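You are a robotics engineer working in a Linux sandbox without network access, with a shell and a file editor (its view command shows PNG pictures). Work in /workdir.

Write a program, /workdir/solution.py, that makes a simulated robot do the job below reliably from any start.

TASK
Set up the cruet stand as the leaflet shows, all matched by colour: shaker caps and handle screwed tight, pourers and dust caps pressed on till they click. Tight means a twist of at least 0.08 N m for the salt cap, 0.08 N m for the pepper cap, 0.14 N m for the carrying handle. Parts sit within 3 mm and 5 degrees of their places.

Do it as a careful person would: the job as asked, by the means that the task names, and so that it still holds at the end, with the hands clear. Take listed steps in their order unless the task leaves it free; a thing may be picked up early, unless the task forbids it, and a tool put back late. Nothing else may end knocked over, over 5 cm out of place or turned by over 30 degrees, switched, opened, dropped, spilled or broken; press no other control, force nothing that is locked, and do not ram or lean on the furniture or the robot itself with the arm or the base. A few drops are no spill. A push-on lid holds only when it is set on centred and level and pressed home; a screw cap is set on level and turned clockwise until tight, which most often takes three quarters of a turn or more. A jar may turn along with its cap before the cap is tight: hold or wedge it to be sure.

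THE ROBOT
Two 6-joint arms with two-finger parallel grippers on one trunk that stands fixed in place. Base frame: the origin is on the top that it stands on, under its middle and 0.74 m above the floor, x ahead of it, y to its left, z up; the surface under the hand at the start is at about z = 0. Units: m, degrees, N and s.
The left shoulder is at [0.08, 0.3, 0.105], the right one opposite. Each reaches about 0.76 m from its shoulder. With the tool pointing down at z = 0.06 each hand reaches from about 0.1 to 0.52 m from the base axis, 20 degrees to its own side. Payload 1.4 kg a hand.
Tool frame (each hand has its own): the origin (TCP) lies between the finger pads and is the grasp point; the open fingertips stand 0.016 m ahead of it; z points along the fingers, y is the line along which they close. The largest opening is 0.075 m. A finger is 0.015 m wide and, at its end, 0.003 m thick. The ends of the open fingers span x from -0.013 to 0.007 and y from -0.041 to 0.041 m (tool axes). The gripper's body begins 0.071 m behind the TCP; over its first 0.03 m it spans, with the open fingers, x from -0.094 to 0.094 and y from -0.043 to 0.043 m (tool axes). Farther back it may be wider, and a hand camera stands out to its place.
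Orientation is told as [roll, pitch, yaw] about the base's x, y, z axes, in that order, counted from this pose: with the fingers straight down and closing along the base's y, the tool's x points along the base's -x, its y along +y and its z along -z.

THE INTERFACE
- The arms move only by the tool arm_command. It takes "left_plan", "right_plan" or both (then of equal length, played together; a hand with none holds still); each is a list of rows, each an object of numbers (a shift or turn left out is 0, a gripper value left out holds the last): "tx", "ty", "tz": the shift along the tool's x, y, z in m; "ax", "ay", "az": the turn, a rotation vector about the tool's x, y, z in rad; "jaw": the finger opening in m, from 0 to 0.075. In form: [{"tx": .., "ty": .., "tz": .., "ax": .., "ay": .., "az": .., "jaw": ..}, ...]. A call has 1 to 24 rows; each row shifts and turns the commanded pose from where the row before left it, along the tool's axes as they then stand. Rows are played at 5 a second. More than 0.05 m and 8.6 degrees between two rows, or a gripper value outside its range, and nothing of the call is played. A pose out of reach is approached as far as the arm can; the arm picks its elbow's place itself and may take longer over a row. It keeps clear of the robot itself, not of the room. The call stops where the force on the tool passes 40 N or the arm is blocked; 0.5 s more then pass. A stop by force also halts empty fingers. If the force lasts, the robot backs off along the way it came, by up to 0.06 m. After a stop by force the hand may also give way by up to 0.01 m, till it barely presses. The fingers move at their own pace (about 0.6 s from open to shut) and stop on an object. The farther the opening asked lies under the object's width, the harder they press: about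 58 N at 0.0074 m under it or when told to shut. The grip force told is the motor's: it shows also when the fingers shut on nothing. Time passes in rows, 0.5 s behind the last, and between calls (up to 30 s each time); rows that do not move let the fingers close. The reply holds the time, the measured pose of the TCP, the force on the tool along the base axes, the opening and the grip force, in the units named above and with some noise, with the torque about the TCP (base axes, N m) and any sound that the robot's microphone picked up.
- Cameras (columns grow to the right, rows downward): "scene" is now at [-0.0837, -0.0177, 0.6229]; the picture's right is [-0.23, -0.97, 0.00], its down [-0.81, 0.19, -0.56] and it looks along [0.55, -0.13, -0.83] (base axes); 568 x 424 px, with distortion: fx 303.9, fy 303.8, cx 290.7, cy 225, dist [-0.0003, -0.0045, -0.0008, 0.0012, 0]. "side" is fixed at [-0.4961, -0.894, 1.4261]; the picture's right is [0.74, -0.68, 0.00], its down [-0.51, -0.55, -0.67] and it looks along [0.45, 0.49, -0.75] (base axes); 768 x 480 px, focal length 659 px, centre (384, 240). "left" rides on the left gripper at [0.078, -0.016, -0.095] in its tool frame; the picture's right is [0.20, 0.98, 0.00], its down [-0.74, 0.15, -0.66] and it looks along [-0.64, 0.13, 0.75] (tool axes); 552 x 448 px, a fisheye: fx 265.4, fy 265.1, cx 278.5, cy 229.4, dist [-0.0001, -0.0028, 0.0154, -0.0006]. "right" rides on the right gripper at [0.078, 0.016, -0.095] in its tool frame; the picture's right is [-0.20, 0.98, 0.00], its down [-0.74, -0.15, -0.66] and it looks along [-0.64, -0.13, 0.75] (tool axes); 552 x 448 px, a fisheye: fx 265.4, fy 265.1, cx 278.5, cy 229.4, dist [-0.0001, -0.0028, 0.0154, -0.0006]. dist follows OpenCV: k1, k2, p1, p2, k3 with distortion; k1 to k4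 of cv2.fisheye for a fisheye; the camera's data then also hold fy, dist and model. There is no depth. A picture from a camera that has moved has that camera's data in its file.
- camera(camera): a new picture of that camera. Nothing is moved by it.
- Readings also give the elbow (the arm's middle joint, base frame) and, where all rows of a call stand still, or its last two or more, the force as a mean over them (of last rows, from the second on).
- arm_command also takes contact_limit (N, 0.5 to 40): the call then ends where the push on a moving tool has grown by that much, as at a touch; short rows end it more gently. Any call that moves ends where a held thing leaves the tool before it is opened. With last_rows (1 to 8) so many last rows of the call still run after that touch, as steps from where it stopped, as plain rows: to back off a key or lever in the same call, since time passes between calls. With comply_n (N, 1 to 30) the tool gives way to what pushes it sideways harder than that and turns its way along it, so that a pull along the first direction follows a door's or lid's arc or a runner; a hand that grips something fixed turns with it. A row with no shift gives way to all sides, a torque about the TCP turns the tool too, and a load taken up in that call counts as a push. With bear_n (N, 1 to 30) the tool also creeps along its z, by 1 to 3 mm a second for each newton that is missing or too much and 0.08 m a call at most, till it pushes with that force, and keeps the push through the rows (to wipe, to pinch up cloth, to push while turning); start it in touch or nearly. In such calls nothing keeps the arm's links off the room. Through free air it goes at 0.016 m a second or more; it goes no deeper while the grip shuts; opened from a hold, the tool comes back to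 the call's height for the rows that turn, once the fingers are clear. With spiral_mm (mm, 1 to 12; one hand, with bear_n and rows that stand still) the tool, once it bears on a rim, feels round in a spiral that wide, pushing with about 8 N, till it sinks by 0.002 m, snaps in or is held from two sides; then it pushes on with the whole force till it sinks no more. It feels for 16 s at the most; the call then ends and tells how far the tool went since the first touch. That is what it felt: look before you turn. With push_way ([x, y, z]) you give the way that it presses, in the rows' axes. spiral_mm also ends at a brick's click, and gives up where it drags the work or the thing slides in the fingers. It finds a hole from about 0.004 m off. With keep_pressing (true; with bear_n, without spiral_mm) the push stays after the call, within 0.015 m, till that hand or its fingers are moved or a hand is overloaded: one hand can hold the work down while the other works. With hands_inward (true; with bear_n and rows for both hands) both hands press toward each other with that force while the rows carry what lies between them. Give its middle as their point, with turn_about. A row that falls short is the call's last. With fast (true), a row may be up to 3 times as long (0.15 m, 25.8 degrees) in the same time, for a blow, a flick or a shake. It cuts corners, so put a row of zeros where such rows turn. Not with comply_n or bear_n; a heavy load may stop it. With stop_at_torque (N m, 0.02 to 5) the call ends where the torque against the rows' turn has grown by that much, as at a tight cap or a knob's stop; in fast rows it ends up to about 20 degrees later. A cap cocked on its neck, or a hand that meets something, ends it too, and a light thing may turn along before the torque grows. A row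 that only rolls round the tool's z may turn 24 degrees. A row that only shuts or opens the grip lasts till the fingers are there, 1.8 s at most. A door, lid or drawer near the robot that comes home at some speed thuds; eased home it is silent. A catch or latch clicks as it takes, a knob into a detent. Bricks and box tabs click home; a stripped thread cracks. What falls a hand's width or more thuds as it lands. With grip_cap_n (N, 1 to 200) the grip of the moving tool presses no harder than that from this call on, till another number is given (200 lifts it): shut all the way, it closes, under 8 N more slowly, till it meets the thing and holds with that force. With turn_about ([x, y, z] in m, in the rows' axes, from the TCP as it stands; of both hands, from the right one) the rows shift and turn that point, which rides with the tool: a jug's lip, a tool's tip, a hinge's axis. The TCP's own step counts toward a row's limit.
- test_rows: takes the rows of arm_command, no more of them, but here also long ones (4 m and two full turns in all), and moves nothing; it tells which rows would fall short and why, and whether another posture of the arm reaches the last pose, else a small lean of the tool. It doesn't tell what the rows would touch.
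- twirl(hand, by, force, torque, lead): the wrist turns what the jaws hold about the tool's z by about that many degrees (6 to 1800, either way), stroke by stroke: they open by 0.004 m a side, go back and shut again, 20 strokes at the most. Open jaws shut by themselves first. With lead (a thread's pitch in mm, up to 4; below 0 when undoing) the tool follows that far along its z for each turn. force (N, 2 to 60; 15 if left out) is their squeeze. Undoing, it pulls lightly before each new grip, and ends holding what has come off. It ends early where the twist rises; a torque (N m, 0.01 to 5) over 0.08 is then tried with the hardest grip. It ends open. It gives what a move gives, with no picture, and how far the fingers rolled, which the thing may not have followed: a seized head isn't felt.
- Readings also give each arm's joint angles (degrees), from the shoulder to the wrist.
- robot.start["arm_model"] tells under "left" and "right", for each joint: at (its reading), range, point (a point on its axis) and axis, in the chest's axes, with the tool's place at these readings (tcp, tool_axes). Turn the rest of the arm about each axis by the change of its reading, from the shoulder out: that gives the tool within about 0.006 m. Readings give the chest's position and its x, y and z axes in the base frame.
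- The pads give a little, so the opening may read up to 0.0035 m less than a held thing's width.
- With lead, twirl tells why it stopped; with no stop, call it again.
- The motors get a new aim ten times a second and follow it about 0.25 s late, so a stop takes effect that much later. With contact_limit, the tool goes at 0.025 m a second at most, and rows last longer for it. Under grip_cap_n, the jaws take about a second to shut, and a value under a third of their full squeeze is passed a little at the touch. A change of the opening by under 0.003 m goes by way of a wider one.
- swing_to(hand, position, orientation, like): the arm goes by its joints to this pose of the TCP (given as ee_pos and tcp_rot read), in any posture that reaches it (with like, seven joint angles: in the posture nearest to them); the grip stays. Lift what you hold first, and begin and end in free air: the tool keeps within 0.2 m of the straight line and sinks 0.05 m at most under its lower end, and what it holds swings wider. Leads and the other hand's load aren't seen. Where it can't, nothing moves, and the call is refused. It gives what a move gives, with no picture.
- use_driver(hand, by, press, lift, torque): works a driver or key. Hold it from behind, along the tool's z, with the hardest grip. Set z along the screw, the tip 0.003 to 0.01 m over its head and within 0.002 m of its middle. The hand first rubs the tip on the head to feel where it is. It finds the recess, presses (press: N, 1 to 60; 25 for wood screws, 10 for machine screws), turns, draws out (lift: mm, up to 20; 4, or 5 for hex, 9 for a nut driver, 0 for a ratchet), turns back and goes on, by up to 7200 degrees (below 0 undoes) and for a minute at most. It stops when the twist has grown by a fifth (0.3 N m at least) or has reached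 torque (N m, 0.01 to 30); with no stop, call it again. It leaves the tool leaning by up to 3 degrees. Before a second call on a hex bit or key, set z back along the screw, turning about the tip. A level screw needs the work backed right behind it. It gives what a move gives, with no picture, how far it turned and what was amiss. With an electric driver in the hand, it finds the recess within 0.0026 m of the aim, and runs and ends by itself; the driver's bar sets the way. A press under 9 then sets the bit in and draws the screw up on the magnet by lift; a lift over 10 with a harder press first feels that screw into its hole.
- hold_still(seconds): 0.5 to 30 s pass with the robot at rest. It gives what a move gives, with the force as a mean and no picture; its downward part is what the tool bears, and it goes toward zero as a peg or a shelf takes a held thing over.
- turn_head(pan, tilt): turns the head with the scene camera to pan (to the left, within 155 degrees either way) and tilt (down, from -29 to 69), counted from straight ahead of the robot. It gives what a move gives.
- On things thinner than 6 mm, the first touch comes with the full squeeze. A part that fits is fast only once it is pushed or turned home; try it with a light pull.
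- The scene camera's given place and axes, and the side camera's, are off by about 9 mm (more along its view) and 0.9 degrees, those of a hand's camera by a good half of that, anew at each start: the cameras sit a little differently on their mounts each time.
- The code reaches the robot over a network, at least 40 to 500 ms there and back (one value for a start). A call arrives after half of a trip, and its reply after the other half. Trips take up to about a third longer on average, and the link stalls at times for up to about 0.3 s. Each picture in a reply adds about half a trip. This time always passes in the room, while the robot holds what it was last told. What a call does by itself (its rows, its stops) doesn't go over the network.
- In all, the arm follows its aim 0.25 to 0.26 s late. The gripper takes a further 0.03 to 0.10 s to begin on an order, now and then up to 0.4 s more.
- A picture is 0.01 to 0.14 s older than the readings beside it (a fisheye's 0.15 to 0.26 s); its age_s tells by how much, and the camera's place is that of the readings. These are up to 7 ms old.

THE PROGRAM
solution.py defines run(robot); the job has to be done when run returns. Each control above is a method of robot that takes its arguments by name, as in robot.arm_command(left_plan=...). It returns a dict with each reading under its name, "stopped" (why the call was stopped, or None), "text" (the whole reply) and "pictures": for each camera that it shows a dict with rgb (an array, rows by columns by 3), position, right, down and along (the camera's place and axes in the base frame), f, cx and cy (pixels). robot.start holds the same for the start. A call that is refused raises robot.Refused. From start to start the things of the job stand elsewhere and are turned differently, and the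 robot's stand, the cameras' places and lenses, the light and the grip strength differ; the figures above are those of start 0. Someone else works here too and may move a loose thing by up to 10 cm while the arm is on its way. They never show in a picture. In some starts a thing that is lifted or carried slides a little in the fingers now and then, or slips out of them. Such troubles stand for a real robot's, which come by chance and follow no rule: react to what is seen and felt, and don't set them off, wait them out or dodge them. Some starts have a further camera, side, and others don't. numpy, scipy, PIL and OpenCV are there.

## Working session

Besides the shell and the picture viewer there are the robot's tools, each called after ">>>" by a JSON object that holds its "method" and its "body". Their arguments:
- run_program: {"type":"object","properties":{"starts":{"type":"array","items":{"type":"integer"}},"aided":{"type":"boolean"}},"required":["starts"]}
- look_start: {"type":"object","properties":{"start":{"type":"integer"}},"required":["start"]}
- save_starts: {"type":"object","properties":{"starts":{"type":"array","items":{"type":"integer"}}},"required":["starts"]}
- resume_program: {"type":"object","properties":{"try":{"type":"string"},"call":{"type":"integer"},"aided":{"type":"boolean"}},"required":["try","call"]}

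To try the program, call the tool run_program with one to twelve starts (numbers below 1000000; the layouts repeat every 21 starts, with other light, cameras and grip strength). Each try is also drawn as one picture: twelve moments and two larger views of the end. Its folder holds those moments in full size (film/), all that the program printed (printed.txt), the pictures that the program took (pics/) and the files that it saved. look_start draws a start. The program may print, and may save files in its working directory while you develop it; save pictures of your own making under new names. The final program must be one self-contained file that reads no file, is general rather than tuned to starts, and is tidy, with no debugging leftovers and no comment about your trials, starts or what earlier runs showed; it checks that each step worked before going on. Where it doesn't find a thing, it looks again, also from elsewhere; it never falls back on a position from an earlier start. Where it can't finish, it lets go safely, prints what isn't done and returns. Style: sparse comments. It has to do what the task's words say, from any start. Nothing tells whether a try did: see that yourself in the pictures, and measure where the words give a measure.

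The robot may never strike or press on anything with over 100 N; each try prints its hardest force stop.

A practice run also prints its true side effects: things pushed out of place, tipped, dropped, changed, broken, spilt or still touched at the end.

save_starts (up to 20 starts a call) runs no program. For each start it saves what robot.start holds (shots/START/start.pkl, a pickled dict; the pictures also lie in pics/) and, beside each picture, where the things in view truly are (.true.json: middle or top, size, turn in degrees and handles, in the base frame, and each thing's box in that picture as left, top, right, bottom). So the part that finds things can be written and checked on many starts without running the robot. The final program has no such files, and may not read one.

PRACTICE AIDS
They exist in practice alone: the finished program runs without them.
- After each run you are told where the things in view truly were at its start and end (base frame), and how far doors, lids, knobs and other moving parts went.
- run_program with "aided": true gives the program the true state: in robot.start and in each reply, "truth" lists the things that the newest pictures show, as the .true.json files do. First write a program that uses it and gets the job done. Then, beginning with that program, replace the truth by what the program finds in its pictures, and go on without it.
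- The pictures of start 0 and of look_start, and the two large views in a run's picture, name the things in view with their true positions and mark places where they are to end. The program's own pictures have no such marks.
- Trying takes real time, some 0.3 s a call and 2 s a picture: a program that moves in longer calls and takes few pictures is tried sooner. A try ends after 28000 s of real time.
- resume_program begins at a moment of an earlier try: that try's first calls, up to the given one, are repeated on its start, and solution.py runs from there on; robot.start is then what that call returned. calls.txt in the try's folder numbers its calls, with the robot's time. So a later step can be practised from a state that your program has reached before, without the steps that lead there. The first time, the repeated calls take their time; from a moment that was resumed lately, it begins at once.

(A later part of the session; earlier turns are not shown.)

```bash
cd /workdir/src; cat arm.py bench.py
```

```text
# ---- Moving an arm

class Trouble(Exception):
    pass


class Refusal(Trouble):
    pass


def read_pose(reply, side):
    roll, pitch, yaw = reply[side + '_tcp_rot']
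    return pose(reply[side + '_ee_pos'], rotz(yaw) @ roty(pitch) @ rotx(roll) @ DOWN)


class Arm(Linkage):
    OPEN = 0.075
    STIFFNESS = vec(80, 80, 80, 10, 10, 10)
    DRAG = np.radians([0.35, 0.85, 0.85, 0.85, 0.65, 0.6])
    SAG = np.radians([0, -0.15, -0.1, 0, 0, 0])

    def __init__(self, bench, side):
        start = bench.robot.start
        chest = pose(start['chest position'], np.array(start['chest axes']).T)
        chain = Chain(start['arm_model'][side], chest)
        super().__init__(bench.belief, chain, chain.ik(read_pose(start, side))[0])
        self.bench, self.side, self.width = bench, side, start[side + '_width']
        self.outward = np.sign(chain.foot[1])
        self.lag = self.DRAG * (1, 1, 1, -1, 1, 1)
        self.aim, self.load, self.grip, self.held = None, None, None, 0.0
        self.played, self.caution, self.ahead = 0, 0.007, []
        self.camera = Body(self.belief)
        self.mount = inv(read_pose(start, side)) @ Picture(start['pictures'][side]).given
        self.camera.put(self.pose() @ self.mount, spread(4, 4, 0.35, 0.35), self)
        self.fingers = [Body(self.belief, finger_shape(sign), 'finger') for sign in (1, -1)]
        self.take(start)

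    def take(self, reply):
        self.moved_to(self.chain.ik(read_pose(reply, self.side))[0])
        self.width, self.joints = reply[self.side + '_width'], list(reply[self.side + '_joint angles'])
        for finger, sign in zip(self.fingers, (1, -1)):
            finger.carrier, finger.local = self, pose((0, sign * self.width / 2, 0))

    def hand_balls(self, jaw):
        finger = FINGER_BALLS + (0, jaw / 2, 0, 0)
        lens, root = self.camera.local[:3, 3] - 0.011 * self.camera.local[:3, 2], vec(-0.015, 0, -0.125)
        stalk = [(*(root + s * (lens - root)), 0.008) for s in (0.2, 0.35, 0.5, 0.65, 0.8)]
        return np.vstack([finger, finger * (1, -1, 1, 1), PALM_BALLS, stalk, (*lens, 0.019)])

    def link_balls(self, q):
        _, p, axes = self.chain.frames(q)
        back = unit(np.cross(p[..., 3, :] - p[..., 2, :], axes[..., 2, :]))
        centres = [p[..., 1, :] + s * (p[..., 2, :] - p[..., 1, :]) for s in (0.2, 0.4, 0.6, 0.8, 1)]
        centres += [p[..., 2, :] + s * (p[..., 3, :] - p[..., 2, :]) + 0.05 * (1 - s) * back for s in (0.17, 0.34, 0.5, 0.67, 0.84, 1)]
        centres += [(p[..., 3, :] + p[..., 4, :]) / 2 - 0.035 * axes[..., 4, :], p[..., 4, :] - 0.058 * axes[..., 4, :]]
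        return np.stack(centres, -2), vec(45, 42, 42, 48, 55, 50, 42, 40, 38, 38, 44, 42, 46) / 1000

    def balls(self, q):
        hand, (centres, radii) = self.hand_balls(self.width), self.link_balls(q)
        return np.vstack([np.c_[apply(self.chain.fk(q), hand[:, :3]), hand[:, 3]], np.c_[centres, radii]])

    def freedom(self, q, jaw):
        """How far the postures are from where the robot holds the hand off its shoulder, or has the wrist right above it."""
        T, points, _ = self.chain.frames(q - self.error(self.q))
        hand = self.hand_balls(jaw)[::-1]
        hand = np.vstack([hand[:24], hand[24::3]])
        P, foot = apply(T, hand[:, :3]), self.chain.foot
        shoulder = np.stack([points[:, 1], (points[:, 1] + foot) / 2 - 0.028 * UP], 1)
        low = (FOOTING.distance(P.reshape(-1, 3) - foot).reshape(len(q), -1) - hand[:, 3]).min(1) - 0.025
        room = np.minimum(low, ball_gap(P, hand[:, 3], shoulder, vec(0.048, 0.048))) - self.caution
        return np.minimum(room, norm((points[:, 4] - foot)[:, :2], axis=1) - 0.03)

    def call(self, name, **arguments):
        reply = self.bench.call(name, **arguments)
        self.caution += 0.002 * ("robot's body" in reply['text'])
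        if reply['stopped'] or 'out of reach' in reply['text']:
            self.aim = None
        if self.load and abs(self.width - self.held) > 0.003:
            self.held = self.width
            raise Trouble(f'the {self.load.name} has slipped ' + ('out of' if self.width < 0.002 else 'in') + ' the fingers')
        return reply

    def anchor(self):
        """Rows count from the commanded pose, which creeps and which only a swing sets to a known value."""
        T = self.chain.fk(self.chain.limited(self.q + self.bias(self.q)))
        R = T[:3, :3] @ DOWN
        angles = np.degrees([np.arctan2(R[2, 1], R[2, 2]), -np.arcsin(R[2, 0]), np.arctan2(R[1, 0], R[0, 0])])
        try:
            self.call('swing_to', hand=self.side, position=T[:3, 3].tolist(), orientation=angles.tolist(), like=self.joints)
        except Refusal:
            T = self.chain.fk(self.q)
        self.aim, self.played = T, 0

    def play(self, commands, push=0.0):
        if self.aim is None or self.played > 12 and not push:
            self.anchor()
        rows, self.played = [], self.played + 1
        for T in self.chain.fk(self.chain.limited(np.array(commands))):
            distance, angle = gap(self.aim, T)
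            for left in range(int(max(distance / 0.049, angle / 8.5)) + 1, 0, -1):
                step = between(self.aim, T, 1 / left)
                E = inv(self.aim) @ step
                rows.append(dict(zip(('tx', 'ty', 'tz', 'ax', 'ay', 'az'), np.r_[E[:3, 3], logm(E[:3, :3])].tolist())))
                self.aim = step
        for k in range(0, len(rows), 24):
            reply = self.call('arm_command', **{self.side + '_plan': rows[k:k + 24]})
            if self.aim is None:
                break
        return reply

    def bias(self, q, push=0.0, at=None):
        """How far the joints must be commanded ahead to bear the load and to press down with push at a tool point."""
        T = self.chain.fk(q)
        torque = np.zeros(6)
        if self.load:
            torque += self.load.weight * self.chain.jacobian(q, apply(T @ self.load.local, self.load.shape.middle))[2]
        if push:
            torque -= push * self.chain.jacobian(q, apply(T, at))[2]
        return self.SAG + torque / self.STIFFNESS

    def commands(self, postures, push=0.0, at=None):
        readings = np.array([q - self.error(q) for q in postures])
        moving = np.clip(np.diff([self.q, *readings], axis=0) / np.radians(0.15), -1, 1)
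        return [q + self.DRAG * m + self.bias(q, push, at) for q, m in zip(readings, moving)]

    def pace(self, path, speed):
        """The path cut into rows, gently started and ended."""
        T = self.chain.fk(path)
        steps = [max(gap(a, b)[0] / 0.04, gap(a, b)[1] / 7, np.degrees(np.abs(d).max()) / 10) for a, b, d in zip(T, T[1:], np.diff(path, axis=0))]
        done = np.r_[0, np.cumsum(steps)] + 1e-9 * np.arange(len(path))
        count = int(done[-1] / speed) + 3
        rate = np.minimum(np.minimum(np.arange(count), np.arange(count)[::-1]) + 1, 3) / 3
        return np.stack([np.interp(np.cumsum(rate) / rate.sum() * done[-1], done, joint) for joint in path.T], 1)

    def follow(self, paths, speed=1.0, push=0.0, at=None):
        commands = self.commands(np.vstack([self.pace(path, speed) for path in paths]), push, at)
        return self.play(commands + commands[-1:], push)

    def solve(self, T):
        q, margin = self.chain.ik(T)
        if margin < 0:
            raise Trouble(f'the {self.side} hand cannot reach there')
        return q

    def eased(self, goals):
        """Postures for those of the goals that can be reached, with the tool leaned outward as little as that takes."""
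        found = []
        for T in goals:
            axis = np.cross(unit((T[:3, 3] - self.chain.foot) * (1, 1, 0)), UP)
            q, margins = self.chain.ik(pose(T[:3, 3], [expm(axis * np.radians(a)) @ T[:3, :3] for a in range(0, 70, 2)]))
            found += list(q[margins > 1.5][:1])
        return found

    def lifted(self, q, dz):
        """The posture in which the shoulder alone has raised the load by dz."""
        foot = apply(self.chain.fk(q), self.load.local[:3, 3])
        return q + np.eye(6)[1] * dz / self.chain.jacobian(q, foot)[2, 1]

    def line(self, goal, start=None):
        start = self.pose() if start is None else start
        path, margins = self.chain.ik(np.array([between(start, goal, s) for s in np.linspace(0, 1, 9)]))
        if margins[1:].min() < min(0.3, margins[0]):
            raise Trouble(f'the {self.side} hand cannot reach there')
        return path

    def glide(self, goal, speed=0.3, **options):
        return self.follow([self.line(goal)], speed, **options)

    def pass_through(self, goals, speed):
        postures = self.eased(goals)
        if postures:
            self.follow([np.array([self.posture(), *postures])], speed)

    def ease(self):
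        """Take the strain off the joints but for a light push, so that nothing is pulled out of its seat."""
        rest = self.q + self.bias(self.q, 1.5, np.zeros(3))
        start = rest if self.aim is None else self.chain.ik(self.aim)[0]
        self.play(np.linspace(start, rest, 5)[1:], True)

    def set_jaw(self, jaw, force=200):
        self.call('arm_command', **{self.side + '_plan': [{'jaw': float(min(jaw, self.OPEN))}]}, grip_cap_n=force)

    def settle(self, goal, at, tolerance=0.0005):
        """Work the joints past their friction until the tool point at is level with where the goal posture has it."""
        goal = goal - self.error(goal)
        J = self.chain.jacobian(goal, apply(self.chain.fk(goal), at))
        way = vec(1, 1, 1, -1, 1, 1)
        lag, moving, wanted = self.lag, np.ones(6, bool), goal
        for _ in range(7):
            rest = self.q + self.bias(self.q)
            end = np.where(moving, wanted + self.bias(goal) + lag, rest)
            back = np.where(moving, end - way * (2 * self.DRAG + np.radians(0.8)), rest)
            self.play([back] * 3 + [back + (end - back) * s for s in (1 / 3, 2 / 3, 1, 1)])
            lag[:] = np.clip(lag + 0.7 * moving * np.clip(wanted - self.q, -0.01, 0.01), -0.028, 0.028)
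            miss = (goal - self.q) * (1, 0, 1, 1, 1, 1)
            off = J[:2] @ miss
            if np.degrees(norm(J[3:] @ miss)) > 1.2:
                moving, wanted = np.ones(6, bool), goal
            elif norm(off) < tolerance:
                break
            else:
                fix = np.zeros(6)
                fix[3:5] = np.linalg.lstsq(J[:2, 3:5], off, rcond=0.1)[0]
                moving, wanted = np.abs(fix) * norm(J[:2], axis=0) > 0.6 * tolerance, self.q + fix
            tolerance *= 1.07
        return norm(off)


# ---- The robot at its table: looking, and finding free ways

class Bench:
    CEILING = 0.235

    def __init__(self, robot):
        self.robot, self.belief, self.arms = robot, Belief(), []
        self.arms = [Arm(self, side) for side in ('left', 'right')]
        self.head = Body(self.belief)
        self.board = Body(self.belief, board_shape(), 'board')
        self.base = Body(self.belief, base_shape(), 'base')
        self.base.colour = WHITE
        self.things, self.views = [], []
        self.ceiling, self.clicks = self.CEILING, 0
        self.random = np.random.default_rng(0)

    def call(self, name, **arguments):
        try:
            reply = getattr(self.robot, name)(**arguments)
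        except self.robot.Refused as refusal:
            raise Refusal(f'{name} was refused: {refusal}') from None
        heard = str(reply.get('heard'))
        self.clicks += heard.count('snap') + heard.count('click') - heard.count('pop')
        for arm in self.arms if name != 'camera' else ():
            arm.take(reply)
        return reply

    def other(self, arm):
        return self.arms[arm is self.arms[0]]

    def scene(self):
        return [body for body in [self.board, self.base] + self.things if body.known()]

    def on_board(self, P, margin=0.0):
        return np.all(np.abs(apply(inv(self.board.pose()), P)[..., :2]) < vec(0.165, 0.43) - margin, -1)

    def floor(self, P, shape=None):
        """The height of the table, the board or the base under each point of a shape."""
        if not self.board.known():
            return np.full(P.shape[:-1], BOARD_TOP)
        on_base = np.all(np.abs(apply(inv(self.base.pose()), P)[..., :2]) < (0.075, 0.1), -1) & (shape is not self.base.shape)
        return self.board.pose()[2, 3] + BOARD_TOP * self.on_board(P) + BASE_TOP * on_base

    def resting(self, shape, R, point):
        """The pose of a shape that is turned by R and let down with its middle over the point."""
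        T = pose(point - R @ shape.middle, R)
        P = apply(T, shape.corners)
        return raised(T, np.max(self.floor(P, shape) - P[:, 2]))

    def turn_head(self, pan, tilt):
        self.call('turn_head', pan=pan, tilt=tilt)
        self.head.local = None

    def views_from(self, *arms):
        """New pictures from the hands' cameras and, for None, from the head's."""
        time.sleep(0.35)
        pictures = []
        for arm in arms:
            name = arm.side if arm else 'scene'
            pictures.append(Picture(self.call('camera', camera=name)['pictures'][name]))
            if arm:
                arm.moved_to(arm.chain.ik(pictures[-1].given @ inv(arm.mount))[0])
            elif not self.head.known():
                self.head.put(pictures[-1].given, spread(7, 8, 0.7, 0.7))
        return [self.view(picture, arm) for picture, arm in zip(pictures, arms)]

    def view(self, picture, arm):
        shapes = [(PALM, a.pose()) for a in self.arms] + [(f.shape, f.pose()) for a in self.arms for f in a.fingers]
        shapes += [(MAST, np.eye(4))] + [(PEDESTAL, pose(a.chain.foot)) for a in self.arms]
        balls = []
        for a in self.arms:
            rest = a.balls(a.posture())[2 * len(FINGER_BALLS) + len(PALM_BALLS):]
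            balls += [rest[6:] if a is arm else rest + (0, 0, 0, 0.002), [(*(a.chain.foot - (0, 0, z)), 0.058) for z in (0, 0.06)]]
        return View(picture, arm.camera if arm else self.head, shapes, np.vstack(balls))

    def look(self, *cameras, thing=None, guesses=()):
        """Correct the estimate by new pictures. Of the guesses at where a thing has got to, the one that fits best is taken."""
        views = self.views_from(*cameras)
        before, best = self.belief.save(), None
        for guess in (None, *guesses):
            self.belief.restore(before)
            if guess:
                thing.put(*guess)
            sightings = self.agree(views)
            score = quality([s for s in sightings if s.body is thing])
            if best is None or score > best[0] + 0.03:
                best = score, sightings, self.belief.save()
            trace('      guess', thing and thing.name, '%.2f' % score, level=2)
            if best[0] > 0.7:
                break
        self.belief.restore(best[2])
        self.keep(views)
        return best[1]

    def agree(self, views):
        """Align with the views; where one does not fit, doubt the arm that took it and then leave it out."""
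        before = self.belief.save()
        for doubt in (0.6, 2.0, None):
            sightings = self.belief.align(views, self.scene(), self.scene())
            poor = [v for v in views if quality([s for s in sightings if s.view is v]) < 0.36]
            if not poor:
                return sightings
            self.belief.restore(before)
            for view in poor if doubt else ():
                (view.camera.carrier or view.camera).loosen(spread(4, 4, 1, 1) * doubt)
        views = [v for v in views if v not in poor]
        return self.belief.align(views, self.scene(), self.scene())

    def keep(self, views):
        for view in views:
            view.freeze(self.board)
        self.views = (self.views + views)[-8:]

    def clearance(self, arm, q, jaw, moved=(), spare=(), now=True, droop=0.0):
        """Least distance of the arm at each posture from everything, and the same with some grace for what may be near.
        Unless it is for now, the hand counts as empty and the other arm as parked. A load may hang lower by droop."""
        hand, (links, link_radii), T = arm.hand_balls(jaw), arm.link_balls(q), arm.chain.fk(q)
        if arm.load and now:
            skin = apply(arm.load.local, arm.load.skin) - droop * arm.pose()[2, :3]
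            hand = np.vstack([np.c_[skin, np.zeros(len(skin))], hand])
        P = np.concatenate([apply(T, hand[:, :3]), links], 1)
        radii = np.r_[hand[:, 3], link_radii]
        hard = P[..., 2] - radii
        hard[:, :len(hand)] -= self.ceiling
        soft = hard + 0.012
        poses = dict(moved)
        obstacles = [(b.shape, poses.get(b, b.pose()), b in spare or b is self.board) for b in self.scene() if b in poses or not b.rides_on(arm)]
        obstacles += [(MAST, np.eye(4), False)] + [(PEDESTAL, pose(a.chain.foot), False) for a in self.arms]
        for shape, M, near in obstacles:
            L = (P - M[:3, 3]) @ M[:3, :3]
            close = np.all((L > shape.low - 0.03 - radii[:, None]) & (L < shape.high + 0.03 + radii[:, None]), -1)
            if shape is PEDESTAL and np.allclose(M[:3, 3], arm.chain.foot):
                close[:, len(hand):] = False
            d = shape.distance(L[close]) - np.broadcast_to(radii, close.shape)[close]
            hard[close], soft[close] = np.minimum(hard[close], d), np.minimum(soft[close], d + 0.008 * near)
        rest = [(P[:, :len(hand):3], radii[:len(hand):3], links[:, :8], link_radii[:8]),
                (P[:, len(hand) - 1:len(hand)], radii[len(hand) - 1:len(hand)], links[:, :9], link_radii[:9])]
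        other, some = self.other(arm), (radii > 0.0065) | (np.arange(len(radii)) % 4 == 0)
        for posture in [other.posture()] + other.ahead if now else [self.rest_posture(other)]:
            balls = other.balls(posture)
            balls = np.vstack([balls[:2 * len(FINGER_BALLS):5], balls[2 * len(FINGER_BALLS):]])
            rest.append((P[:, some], radii[some] + 0.022, balls[None, :, :3], balls[:, 3]))
        apart, freedom = np.min([ball_gap(*pair) for pair in rest], 0).clip(max=0.03), arm.freedom(q, jaw)
        return np.min([hard.min(1), apart, freedom], 0), np.min([soft.min(1), apart, freedom + 0.008], 0)

    def exits(self, arm, q):
        """Postures above and behind q, by which a way may leave it or reach it."""
        T = arm.chain.fk(q)
        back = unit((arm.chain.foot - T[:3, 3]) * (1, 1, 0))
        shifts = [rise * UP + retreat * back for rise in (0.03, 0.06, 0.1, 0.15, 0.2) for retreat in (0, 0.06, 0.12)]
        return arm.eased([pose(shift) @ T for shift in shifts + [-0.05 * T[:3, 2], 0.05 * back]])

    def route(self, arm, goal, widening=0.2):
        """The shortest way to the goal posture, through a net of postures, that keeps clear of everything."""
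        ends, jaw = np.array([arm.posture(), goal]), arm.width
        tips, room = arm.chain.fk(ends)[:, :3, 3], self.clearance(arm, ends, jaw, droop=0.012)[0]
        most_tilt = arm.load and tilt_of(arm.chain.fk(ends) @ arm.load.local).max() + 27

        def free(q):
            T = arm.chain.fk(q)
            away = norm(T[:, None, :3, 3] - tips, axis=2) + 0.1 * np.abs(q[:, None] - ends).max(2)
            clear = self.clearance(arm, q, jaw, droop=0.012)[0] >= np.minimum((np.minimum(room, 0.012) - 0.002 + widening * away).min(1), 0.02)
            return clear & (tilt_of(T @ arm.load.local) <= most_tilt) if arm.load else clear

        share = self.random.uniform(-0.2, 1.2, (120, 1))
        high = ends[0] + share * (goal - ends[0]) + self.random.normal(0, 0.25, (120, 6))
        high[:, 1:4] = np.radians(self.random.uniform((-50, 50, 10), (25, 125, 85), (120, 3)))
        stops = np.vstack([*self.exits(arm, ends[0]), *self.exits(arm, goal), high[arm.chain.margin(high) > 5]])
        stops = np.vstack([ends, stops[free(stops)][:70]])
        P = arm.chain.fk(stops)[:, :3, 3]
        lengths = norm(P[:, None] - P, axis=2) + 0.05 * np.abs(stops[:, None] - stops).sum(2) + 0.03
        legs = {}
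        for _ in range(500):
            before, way, here = dijkstra(lengths, indices=1, return_predecessors=True)[1], [], 0
            while here != 1:
                there = before[here]
                if there < 0:
                    return self.route(arm, goal, widening / 3) if widening > 0.03 else None
                if (here, there) not in legs:
                    steps = np.abs(stops[there] - stops[here]) @ vec(0.5, 0.5, 0.5, 0.3, 0.2, 0.12) / 0.012
                    legs[here, there] = np.linspace(stops[here], stops[there], 3 + int(steps))
                    if not (free(legs[here, there][1::6]).all() and free(legs[here, there]).all()):
                        lengths[here, there] = lengths[there, here] = 0
                        break
                way.append(legs[here, there])
                here = there
            else:
                return way
        return None

    def open_to(self, arm, jaw):
        if abs(jaw - arm.width) > 0.003:
            if self.clearance(arm, arm.posture()[None], jaw)[0][0] < 0.003:
                self.rise(arm)
            arm.set_jaw(jaw)

    def travel(self, arm, goal, insist=True):
        """Go to the goal posture; if there is no way, get the other arm out of it."""
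        paths, other = self.route(arm, goal), self.other(arm)
        if paths is None and insist and not other.grip and not self.parked(other):
            self.travel(other, self.rest_posture(other), False)
            paths = self.route(arm, goal)
        if paths is None:
            raise Trouble(f'the {arm.side} arm finds no free way')
        self.drive(arm, paths)

    def drive(self, arm, paths):
        arm.follow(paths, 0.7 if arm.load else 1.0)
        for again in (True, False):
            off = np.degrees(np.abs(arm.posture() - paths[-1][-1]).max())
            if off < 3.5:
                return
            if off > 12 or not again:
                raise Trouble(f'the {arm.side} arm was stopped on its way')
            arm.anchor()
            arm.follow([np.array([arm.posture(), paths[-1][-1]])], 0.4)

    def rise(self, arm):
        """Straight up until the fingers are above everything that may stand on the table."""
        T = arm.pose()
        arm.pass_through([raised(T, dz) for dz in np.arange(0.02, self.CEILING + 0.06 - T[2, 3], 0.02)], 1.0)

    def rest_posture(self, arm):
        return np.radians([20 * arm.outward, -32, 78, 92, 0, 0])

    def parked(self, arm):
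        return np.degrees(np.abs(arm.posture() - self.rest_posture(arm)).max()) < 8

    def park(self, arm):
        if not self.parked(arm):
            self.travel(arm, self.rest_posture(arm))

    def viewpoints(self, arm, points, distance, elevation, through=(), unlike=()):
        """The best postures from which the hand's camera sees the points, about that far and that steeply."""
        n, target, random, other = 12000, points.mean(0), self.random, self.other(arm)
        shapes = [(b.shape, inv(b.pose())) for b in self.scene() + other.fingers if b not in through] + [(PALM, inv(other.pose()))]
        own = [(f.shape, pose((0, -sign * arm.OPEN / 2, 0))) for f, sign in zip(arm.fingers, (1, -1))] + [(PALM, np.eye(4))]
        links = other.balls(other.posture())[2 * len(FINGER_BALLS) + len(PALM_BALLS):]

        def rank(q):
            T = arm.chain.fk(q)
            eyes, P = apply(T, arm.camera.local[:3, 3]), apply(inv(T), points)
            rays, way = unit(apply(inv(arm.camera.local), P)), unit(target - eyes)
            hidden = (rays[..., 2] < 0.58) | (np.abs(rays[..., 1]) > 0.71)
            for shape, M in own:
                hidden |= shape.hides(apply(M, arm.camera.local[:3, 3]), apply(M, P.reshape(-1, 3)), 0.003).reshape(hidden.shape)
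            for k, point in enumerate(points):
                hidden[:, k] |= passes(point, eyes, links[:, :3], links[:, 3])
                for shape, M in shapes:
                    hidden[:, k] |= shape.hides(apply(M, point), apply(M, eyes))
            cost = 6 * hidden.mean(1) + 2.5 * np.abs(np.log(norm(target - eyes, axis=1) / distance)) + 0.15 * np.abs(q - arm.posture()).sum(1)
            cost += ((np.degrees(np.arcsin(-way[:, 2])) - elevation) / 22) ** 2 + 4 * (1 - rays.mean(1) @ vec(0, -0.26, 0.966))
            for eye in unlike:
                cost += 4 * (way @ unit(target - eye)) ** 2
            best = np.argsort(cost)[:250]
            return q[best[self.clearance(arm, q[best], arm.OPEN)[0] > 0.02]]

        R = rotz(random.uniform(0, 360, n)) @ roty(90 + np.clip(elevation + random.normal(0, 15, n), 8, 88)) @ rotz(random.uniform(0, 360, n))
        eyes = target - R[..., 2] * distance * random.uniform(0.9, 1.8, (n, 1))
        q, margins = arm.chain.ik(pose(eyes, R @ roty(random.uniform(-35, 35, n)) @ rotx(random.uniform(-40, 5, n))) @ inv(arm.camera.local))
        q = q[margins > 5][:1200]
        for step in (6, 3, 0):
            q = rank(q)[:20] if len(q) else q
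            if len(q) and step:
                near = np.repeat(q, 400 // len(q), 0)
                near += np.radians(step) * random.normal(size=near.shape)
                q = np.vstack([q, near[arm.chain.margin(near) > 5]])
        return q

    def peer(self, arm, points, distance, elevation, **wishes):
        self.open_to(arm, arm.OPEN)
        for farther in (1, 1.2, 1.5):
            for q in self.viewpoints(arm, points, distance * farther, elevation, **wishes)[:1]:
                paths = self.route(arm, q)
                if paths:
                    self.drive(arm, paths)
                    return True
            trace('   no viewpoint', arm.side, farther)
        return False


def ball_gap(A, a, B, b):
    square = np.sum(A * A, -1)[:, :, None] + np.sum(B * B, -1)[:, None] - 2 * A @ np.swapaxes(B, 1, 2)
    return (np.sqrt(np.maximum(square, 0)) - a[:, None] - b).min((1, 2))


def around(point, radius, height=0.0):
    return point + np.vstack([circle(radius, z, n=6) for z in (-height, height)] + [np.zeros(3)])
```

```bash
cd /workdir/src; cat things.py plan.py main.py
```

```text
# ---- The parts, the ways to hold them and their seats

class Grip:
    """The part's axis, at a height, runs between the pads so far ahead of the TCP; the hand leans from that axis.
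    Flats repeat with a period and square up when gripped. In mm and degrees."""

    def __init__(self, height, lean, cost, width, period=0, ahead=13, span=None, spare=19):
        self.lean, self.cost, self.period = lean, cost, period
        self.height, self.width, self.ahead, self.span, self.spare = vec(height, width, ahead, span or width, spare) / 1000

    def tools(self, azimuths):
        return tool_pose(self.height * UP, np.asarray(azimuths, float), self.lean) @ pose(-self.ahead * UP)

    def azimuths(self):
        return np.arange(0, 360, self.period or 15)

    def opening(self, wide=True):
        return min(self.span + self.spare * (1 if wide else 0.7), Arm.OPEN)


def grips(heights, leans, best, *rest, cost=0.0, **options):
    return [Grip(h, lean, cost + 0.3 * k + abs(lean - best) / 50, *rest, **options) for k, h in enumerate(heights) for lean in leans]


def askew(height, *rest, **options):
    """For parts that lie; where there is little room, with the fingers less widely open."""
    return grips((height,), ASKEW, 90, *rest, cost=2, **options) + grips((height,), ASKEW[:-2], 90, *rest, cost=7, spare=9, **options)


STEEP = (-40, -30, -15, 0, 10, 20, 30, 40, 50)
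ASKEW = (-135, -125, -110, -90, -70, -55, 60, 75, 90, 110, 125, 135, 150, -150, 180)
KINDS = {
    'shaker': (shaker_shape, grips((28, 34), STEEP, 10, 38, 90) + askew(30, 38, 90, 5), 1.0, 40),
    'cruet': (cruet_shape, grips((55, 66), STEEP, 10, 46, 90) + askew(55, 46, 90, 5), 1.5, 45),
    'cap': (cap_shape, grips((6, 8), STEEP, 10, 35) + askew(8, 35, ahead=12), 0.1, 25),
    'pourer': (pourer_shape, grips((21, 23), STEEP, 10, 26) + askew(20, 26, ahead=11) + grips((35,), ASKEW[:-3], 90, 10.7, cost=6), 0.1, 25),
    'dust cap': (dust_cap_shape, grips((8, 11), STEEP, 10, 15) + askew(11, 15), 0.0, 20),
    'handle': (handle_shape, grips((100, 85), (60, 70, 80, 90), 70, 7.8, ahead=9) + grips((100, 80, 65, 50), (70, 80, 90, -90), 70, 7.8, cost=1)
               + grips((176,), range(-30, 71, 10), 30, 6, 180, 0, 52, cost=1) + grips((125, 35), (70, 90, 110, -90), 90, 7.8, cost=5), 0.8, 50)}

SEATED_GRIPS = {'cap': grips((6,), (0, 10, 20, 30), 10, 35), 'pourer': grips((35,), STEEP, 10, 10.7, span=26),
                'handle': grips((105, 95), (70, 80), 75, 7.8, ahead=5, span=14)}
RING_GRIPS = grips((176,), (20, 30, 40, 50, 60), 30, 6, 180, -4, 52)


class Thing(Body):
    def __init__(self, belief, name, kind, colour):
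        make, self.grips, self.weight, self.squeeze = KINDS[kind]
        super().__init__(belief, make(colour), name)
        self.kind, self.colour, self.tried, self.axis = kind, colour, [], UP
        self.fit, self.good = 0.0, 0.42 if kind == 'handle' else 0.52
        self.symmetry = {'shaker': 90, 'cruet': 90, 'handle': 180}.get(kind, 0)
        rings = [circle(half[0], z, middle, 8) if is_round else rectangle(*half[:2], z, middle)
                 for middle, half, is_round in self.shape.blocks
                 for z in np.linspace(middle[2] - half[2], middle[2] + half[2], 2 + int(half[2] / 0.01))]
        self.skin = np.vstack(rings)

    def attitudes(self, step):
        """The turns in which it can rest: upright first, then on its side and on its head."""
        side = rotx(92) if self.kind == 'handle' else roty(90)
        upright = [rotz(yaw) for yaw in range(0, self.symmetry or 1, step)]
        return upright + [rotz(yaw) @ side for yaw in range(0, 360, step)] + [roty(180)] * ('cap' in self.kind)


class Seat:
    """Where a part belongs on its host, how deep it goes in and how high it rests until it is fastened, in mm."""

    def __init__(self, thing, host, at, depth, rest=0, pitch=0, snaps=False):
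        self.thing, self.host, self.local = thing, host, pose(np.divide(at, 1000))
        self.depth, self.rest, self.pitch = vec(depth, rest, pitch) / 1000
        self.snaps, self.done, self.stuck, self.turned = snaps, False, False, 0.0

    def pose(self):
        return self.host.pose() @ self.local

    def miss(self):
        """Where the part is, counted from its seat."""
        return inv(self.pose()) @ self.thing.pose()

    def height(self):
        return self.miss()[2, 3]

    def level(self, height=None):
        """The pose on the seat's axis at a height, by default the part's own, turned as the part is."""
        M = self.miss()
        yaw = yaw_of(M) - (wrap(yaw_of(M), 90) if self.thing.symmetry == 90 else 0)
        return self.pose() @ pose((M[2, 3] if height is None else height) * UP, rotz(yaw))

    def entered(self):
        if not self.thing.known() or not self.host.known():
            return False
        M = self.miss()
        return -0.003 < M[2, 3] < self.depth - 0.002 and norm(M[:2, 3]) < 0.003 and tilt_of(M) < 8


# ---- Choosing a grasp

STANDOFF = 0.04


def backed(T, distance):
    return T @ pose(-distance * UP)


def rotation(deg):
    return pose(R=rotz(deg))


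def rate(bench, arm, thing, T, holds, jaw, lift, leeway=0.0):
    """The cost of holding the thing at pose T by each of the holds; inf where that can't be done."""
    tools = T @ holds
    q, margins = arm.chain.ik(np.stack([tools, backed(tools, STANDOFF), raised(tools, lift)]))
    cost = np.full(len(tools), np.inf)
    ok = np.flatnonzero((margins[0] > 3 - leeway) & (margins.min(0) > 2 - leeway))
    if len(ok):
        there = bench.clearance(arm, q[:2, ok].reshape(-1, 6), jaw, {thing: T}, [thing], False)
        above = bench.clearance(arm, q[2, ok], jaw, {thing: raised(T, lift)}, [thing], False)
        hard, soft = [np.minimum(a.reshape(2, -1).min(0), b) for a, b in zip(there, above)]
        strain = 1.5 * ramp(margins.min(0)[ok], 10, 2) + 0.3 * np.abs(q[0, ok, 4]) + 0.15 * np.abs(q[0, ok, 5])
        cost[ok] = np.where(hard > 0.0008 - 0.002 * leeway, strain + 4 * ramp(soft, 0.016, 0.002) ** 2 + 3 * ramp(hard, 0.0008, -0.002), np.inf)
    return cost


def best_hold(bench, arm, grip, thing, T, wide=True, lift=0.03):
    """The least cost of holding the thing at pose T by the grip, and that hold in the thing's frame."""
    azimuths = grip.azimuths()
    if grip.period == 180:
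        azimuths = np.add.outer(azimuths, (0, -20, 20, -35, 35)).ravel()
    elif not grip.period:
        azimuths = azimuths + np.degrees(np.arctan2(T[2, 1], T[2, 0]))
    cost = rate(bench, arm, thing, T, grip.tools(azimuths), grip.opening(wide), lift)
    cost += np.abs(wrap(azimuths, grip.period)) / 30 if grip.period else 0
    return cost.min() + 3 * ramp(norm(T[:2, 3] - arm.chain.foot[:2]), 0.5, 0.8), grip.tools(azimuths[cost.argmin()])


def best_spin(bench, arm, T, lift):
    """How the held thing is best turned about its axis to be set down at T."""
    thing = arm.load
    flat = thing.symmetry == 90 or thing.symmetry == 180 and tilt_of(T) > 45
    spins = rotation(np.arange(0, 360, thing.symmetry if flat else 7.5))
    cost = rate(bench, arm, thing, T, spins @ inv(thing.local), arm.grip.opening(False), lift, 1.5)
    if cost.min() == np.inf:
        raise Trouble(f'the {thing.name} cannot be set down as it is held')
    return spins[cost.argmin()]


def ways_to_hold(bench, thing, grips):
    ways = [(grip.cost + 1.5 * thing.tried.count((arm, grip)), arm, grip) for arm in bench.arms for grip in grips]
    return sorted(ways, key=lambda way: way[0])


def plan_grasp(bench, thing, grips, goal=None, lift=0.0):
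    """The cheapest arm, grip and hold by which to take the thing and, if there is a goal, to set it down there."""
    best = (np.inf,)
    for cost, arm, grip in ways_to_hold(bench, thing, grips):
        if cost < best[0]:
            pick, hold = best_hold(bench, arm, grip, thing, thing.pose())
            cost += pick
            if cost < best[0] and goal is not None:
                cost += best_hold(bench, arm, grip, thing, goal, False, lift)[0]
            if cost < best[0]:
                best = cost, arm, grip, hold
    return best[1:]


def free_places(bench, thing, attitudes):
    """Poses in which the thing can rest on the board: for each attitude, the freest place before each arm."""
    spots = np.c_[grid(0.39, 0.03), np.zeros(27 ** 2)]
    spots = apply(bench.board.pose(), spots[(np.abs(spots[:, 0] + 0.02) < 0.11) & (np.abs(spots[:, 1]) > 0.1)])
    for R in attitudes:
        poses = np.array([bench.resting(thing.shape, R, spot) for spot in spots])
        P = apply(poses, thing.skin).reshape(-1, 3)
        room = [b.shape.distance(apply(inv(b.pose()), P)) for b in bench.scene() if b not in (thing, bench.board)]
        room += [norm((P - apply(bench.board.pose(), vec(x, y, 0) / 1000))[:, :2], axis=1) - 0.016 for x, y in HOLDERS]
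        room = np.where(bench.on_board(P, 0.015), np.min(room, 0), -1).reshape(len(spots), -1).min(1)
        for arm in bench.arms:
            worth = np.minimum(room, 0.07) - 0.15 * np.abs(norm(spots[:, :2] - arm.chain.foot[:2], axis=1) - 0.3)
            worth[np.sign(spots[:, 1] - bench.board.pose()[1, 3]) != arm.outward] = -1
            if room[worth.argmax()] > 0.02:
                yield poses[worth.argmax()]


def plan_regrasp(bench, thing, goal, lift):
    """The first of the cheapest series of moves, by way of free places, that gets the thing to the goal."""
    ways, places = ways_to_hold(bench, thing, thing.grips), list(free_places(bench, thing, thing.attitudes(30)))
    own = np.array([way[0] for way in ways]) + 4

    def costs(T, *how):
        return np.array([best_hold(bench, arm, grip, thing, T, *how)[0] for _, arm, grip in ways])

    there, last = np.array([costs(T) for T in places]).reshape(-1, len(ways)), costs(goal, False, lift)
    onward = last
    for _ in range(3):
        total = there + (there + own + onward).min(1, keepdims=True)
        onward = np.minimum(last, total.min(0, initial=np.inf))
    total = total + own + costs(thing.pose())
    if total.min(initial=np.inf) == np.inf:
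        raise Trouble(f'the {thing.name} cannot be grasped where it lies')
    place, way = np.unravel_index(total.argmin(), total.shape)
    _, arm, grip = ways[way]
    return arm, grip, best_hold(bench, arm, grip, thing, thing.pose())[1], places[place]


def plan_stroke(bench, seat, grips):
    """The arm, grip and tool pose (from the seat, at no height) that begin the longest clockwise stroke, and its angle."""
    best = (0,)
    for cost, arm, grip in ways_to_hold(bench, seat.thing, grips):
        holds = grip.tools(yaw_of(seat.miss()) * bool(grip.period) - np.arange(0, 360, 10))
        costs = np.tile(rate(bench, arm, seat.thing, seat.level(), inv(rotation(yaw_of(seat.miss()))) @ holds, grip.opening(), 0.0), 2)
        for start in (0, 1, 17, 18, 19, 35) if grip.period else range(36):
            run = costs[start:start + (5 if grip.period else 20)]
            count = np.argmin(np.r_[run < 4.5, False])
            worth = count > 1 and 10 + count - 2 * cost - 2 * run[:count].mean() - abs(wrap(start, 18)) * bool(grip.period)
            if worth > best[0]:
                best = worth, arm, grip, holds[start], 10 * (count - 1)
    if len(best) == 1:
        raise Trouble(f'there is no room to turn the {seat.thing.name}')
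    return best[1:]


def run(robot):
    cv2.setNumThreads(1)
    robot = hook(robot)  # trace(
    job = Job(robot)
    DEV['job'] = job  # trace(
    try:
        job.work()
    except Trouble as trouble:
        print(trouble)
    finally:
        job.finish()
        robot.save()  # trace(
```

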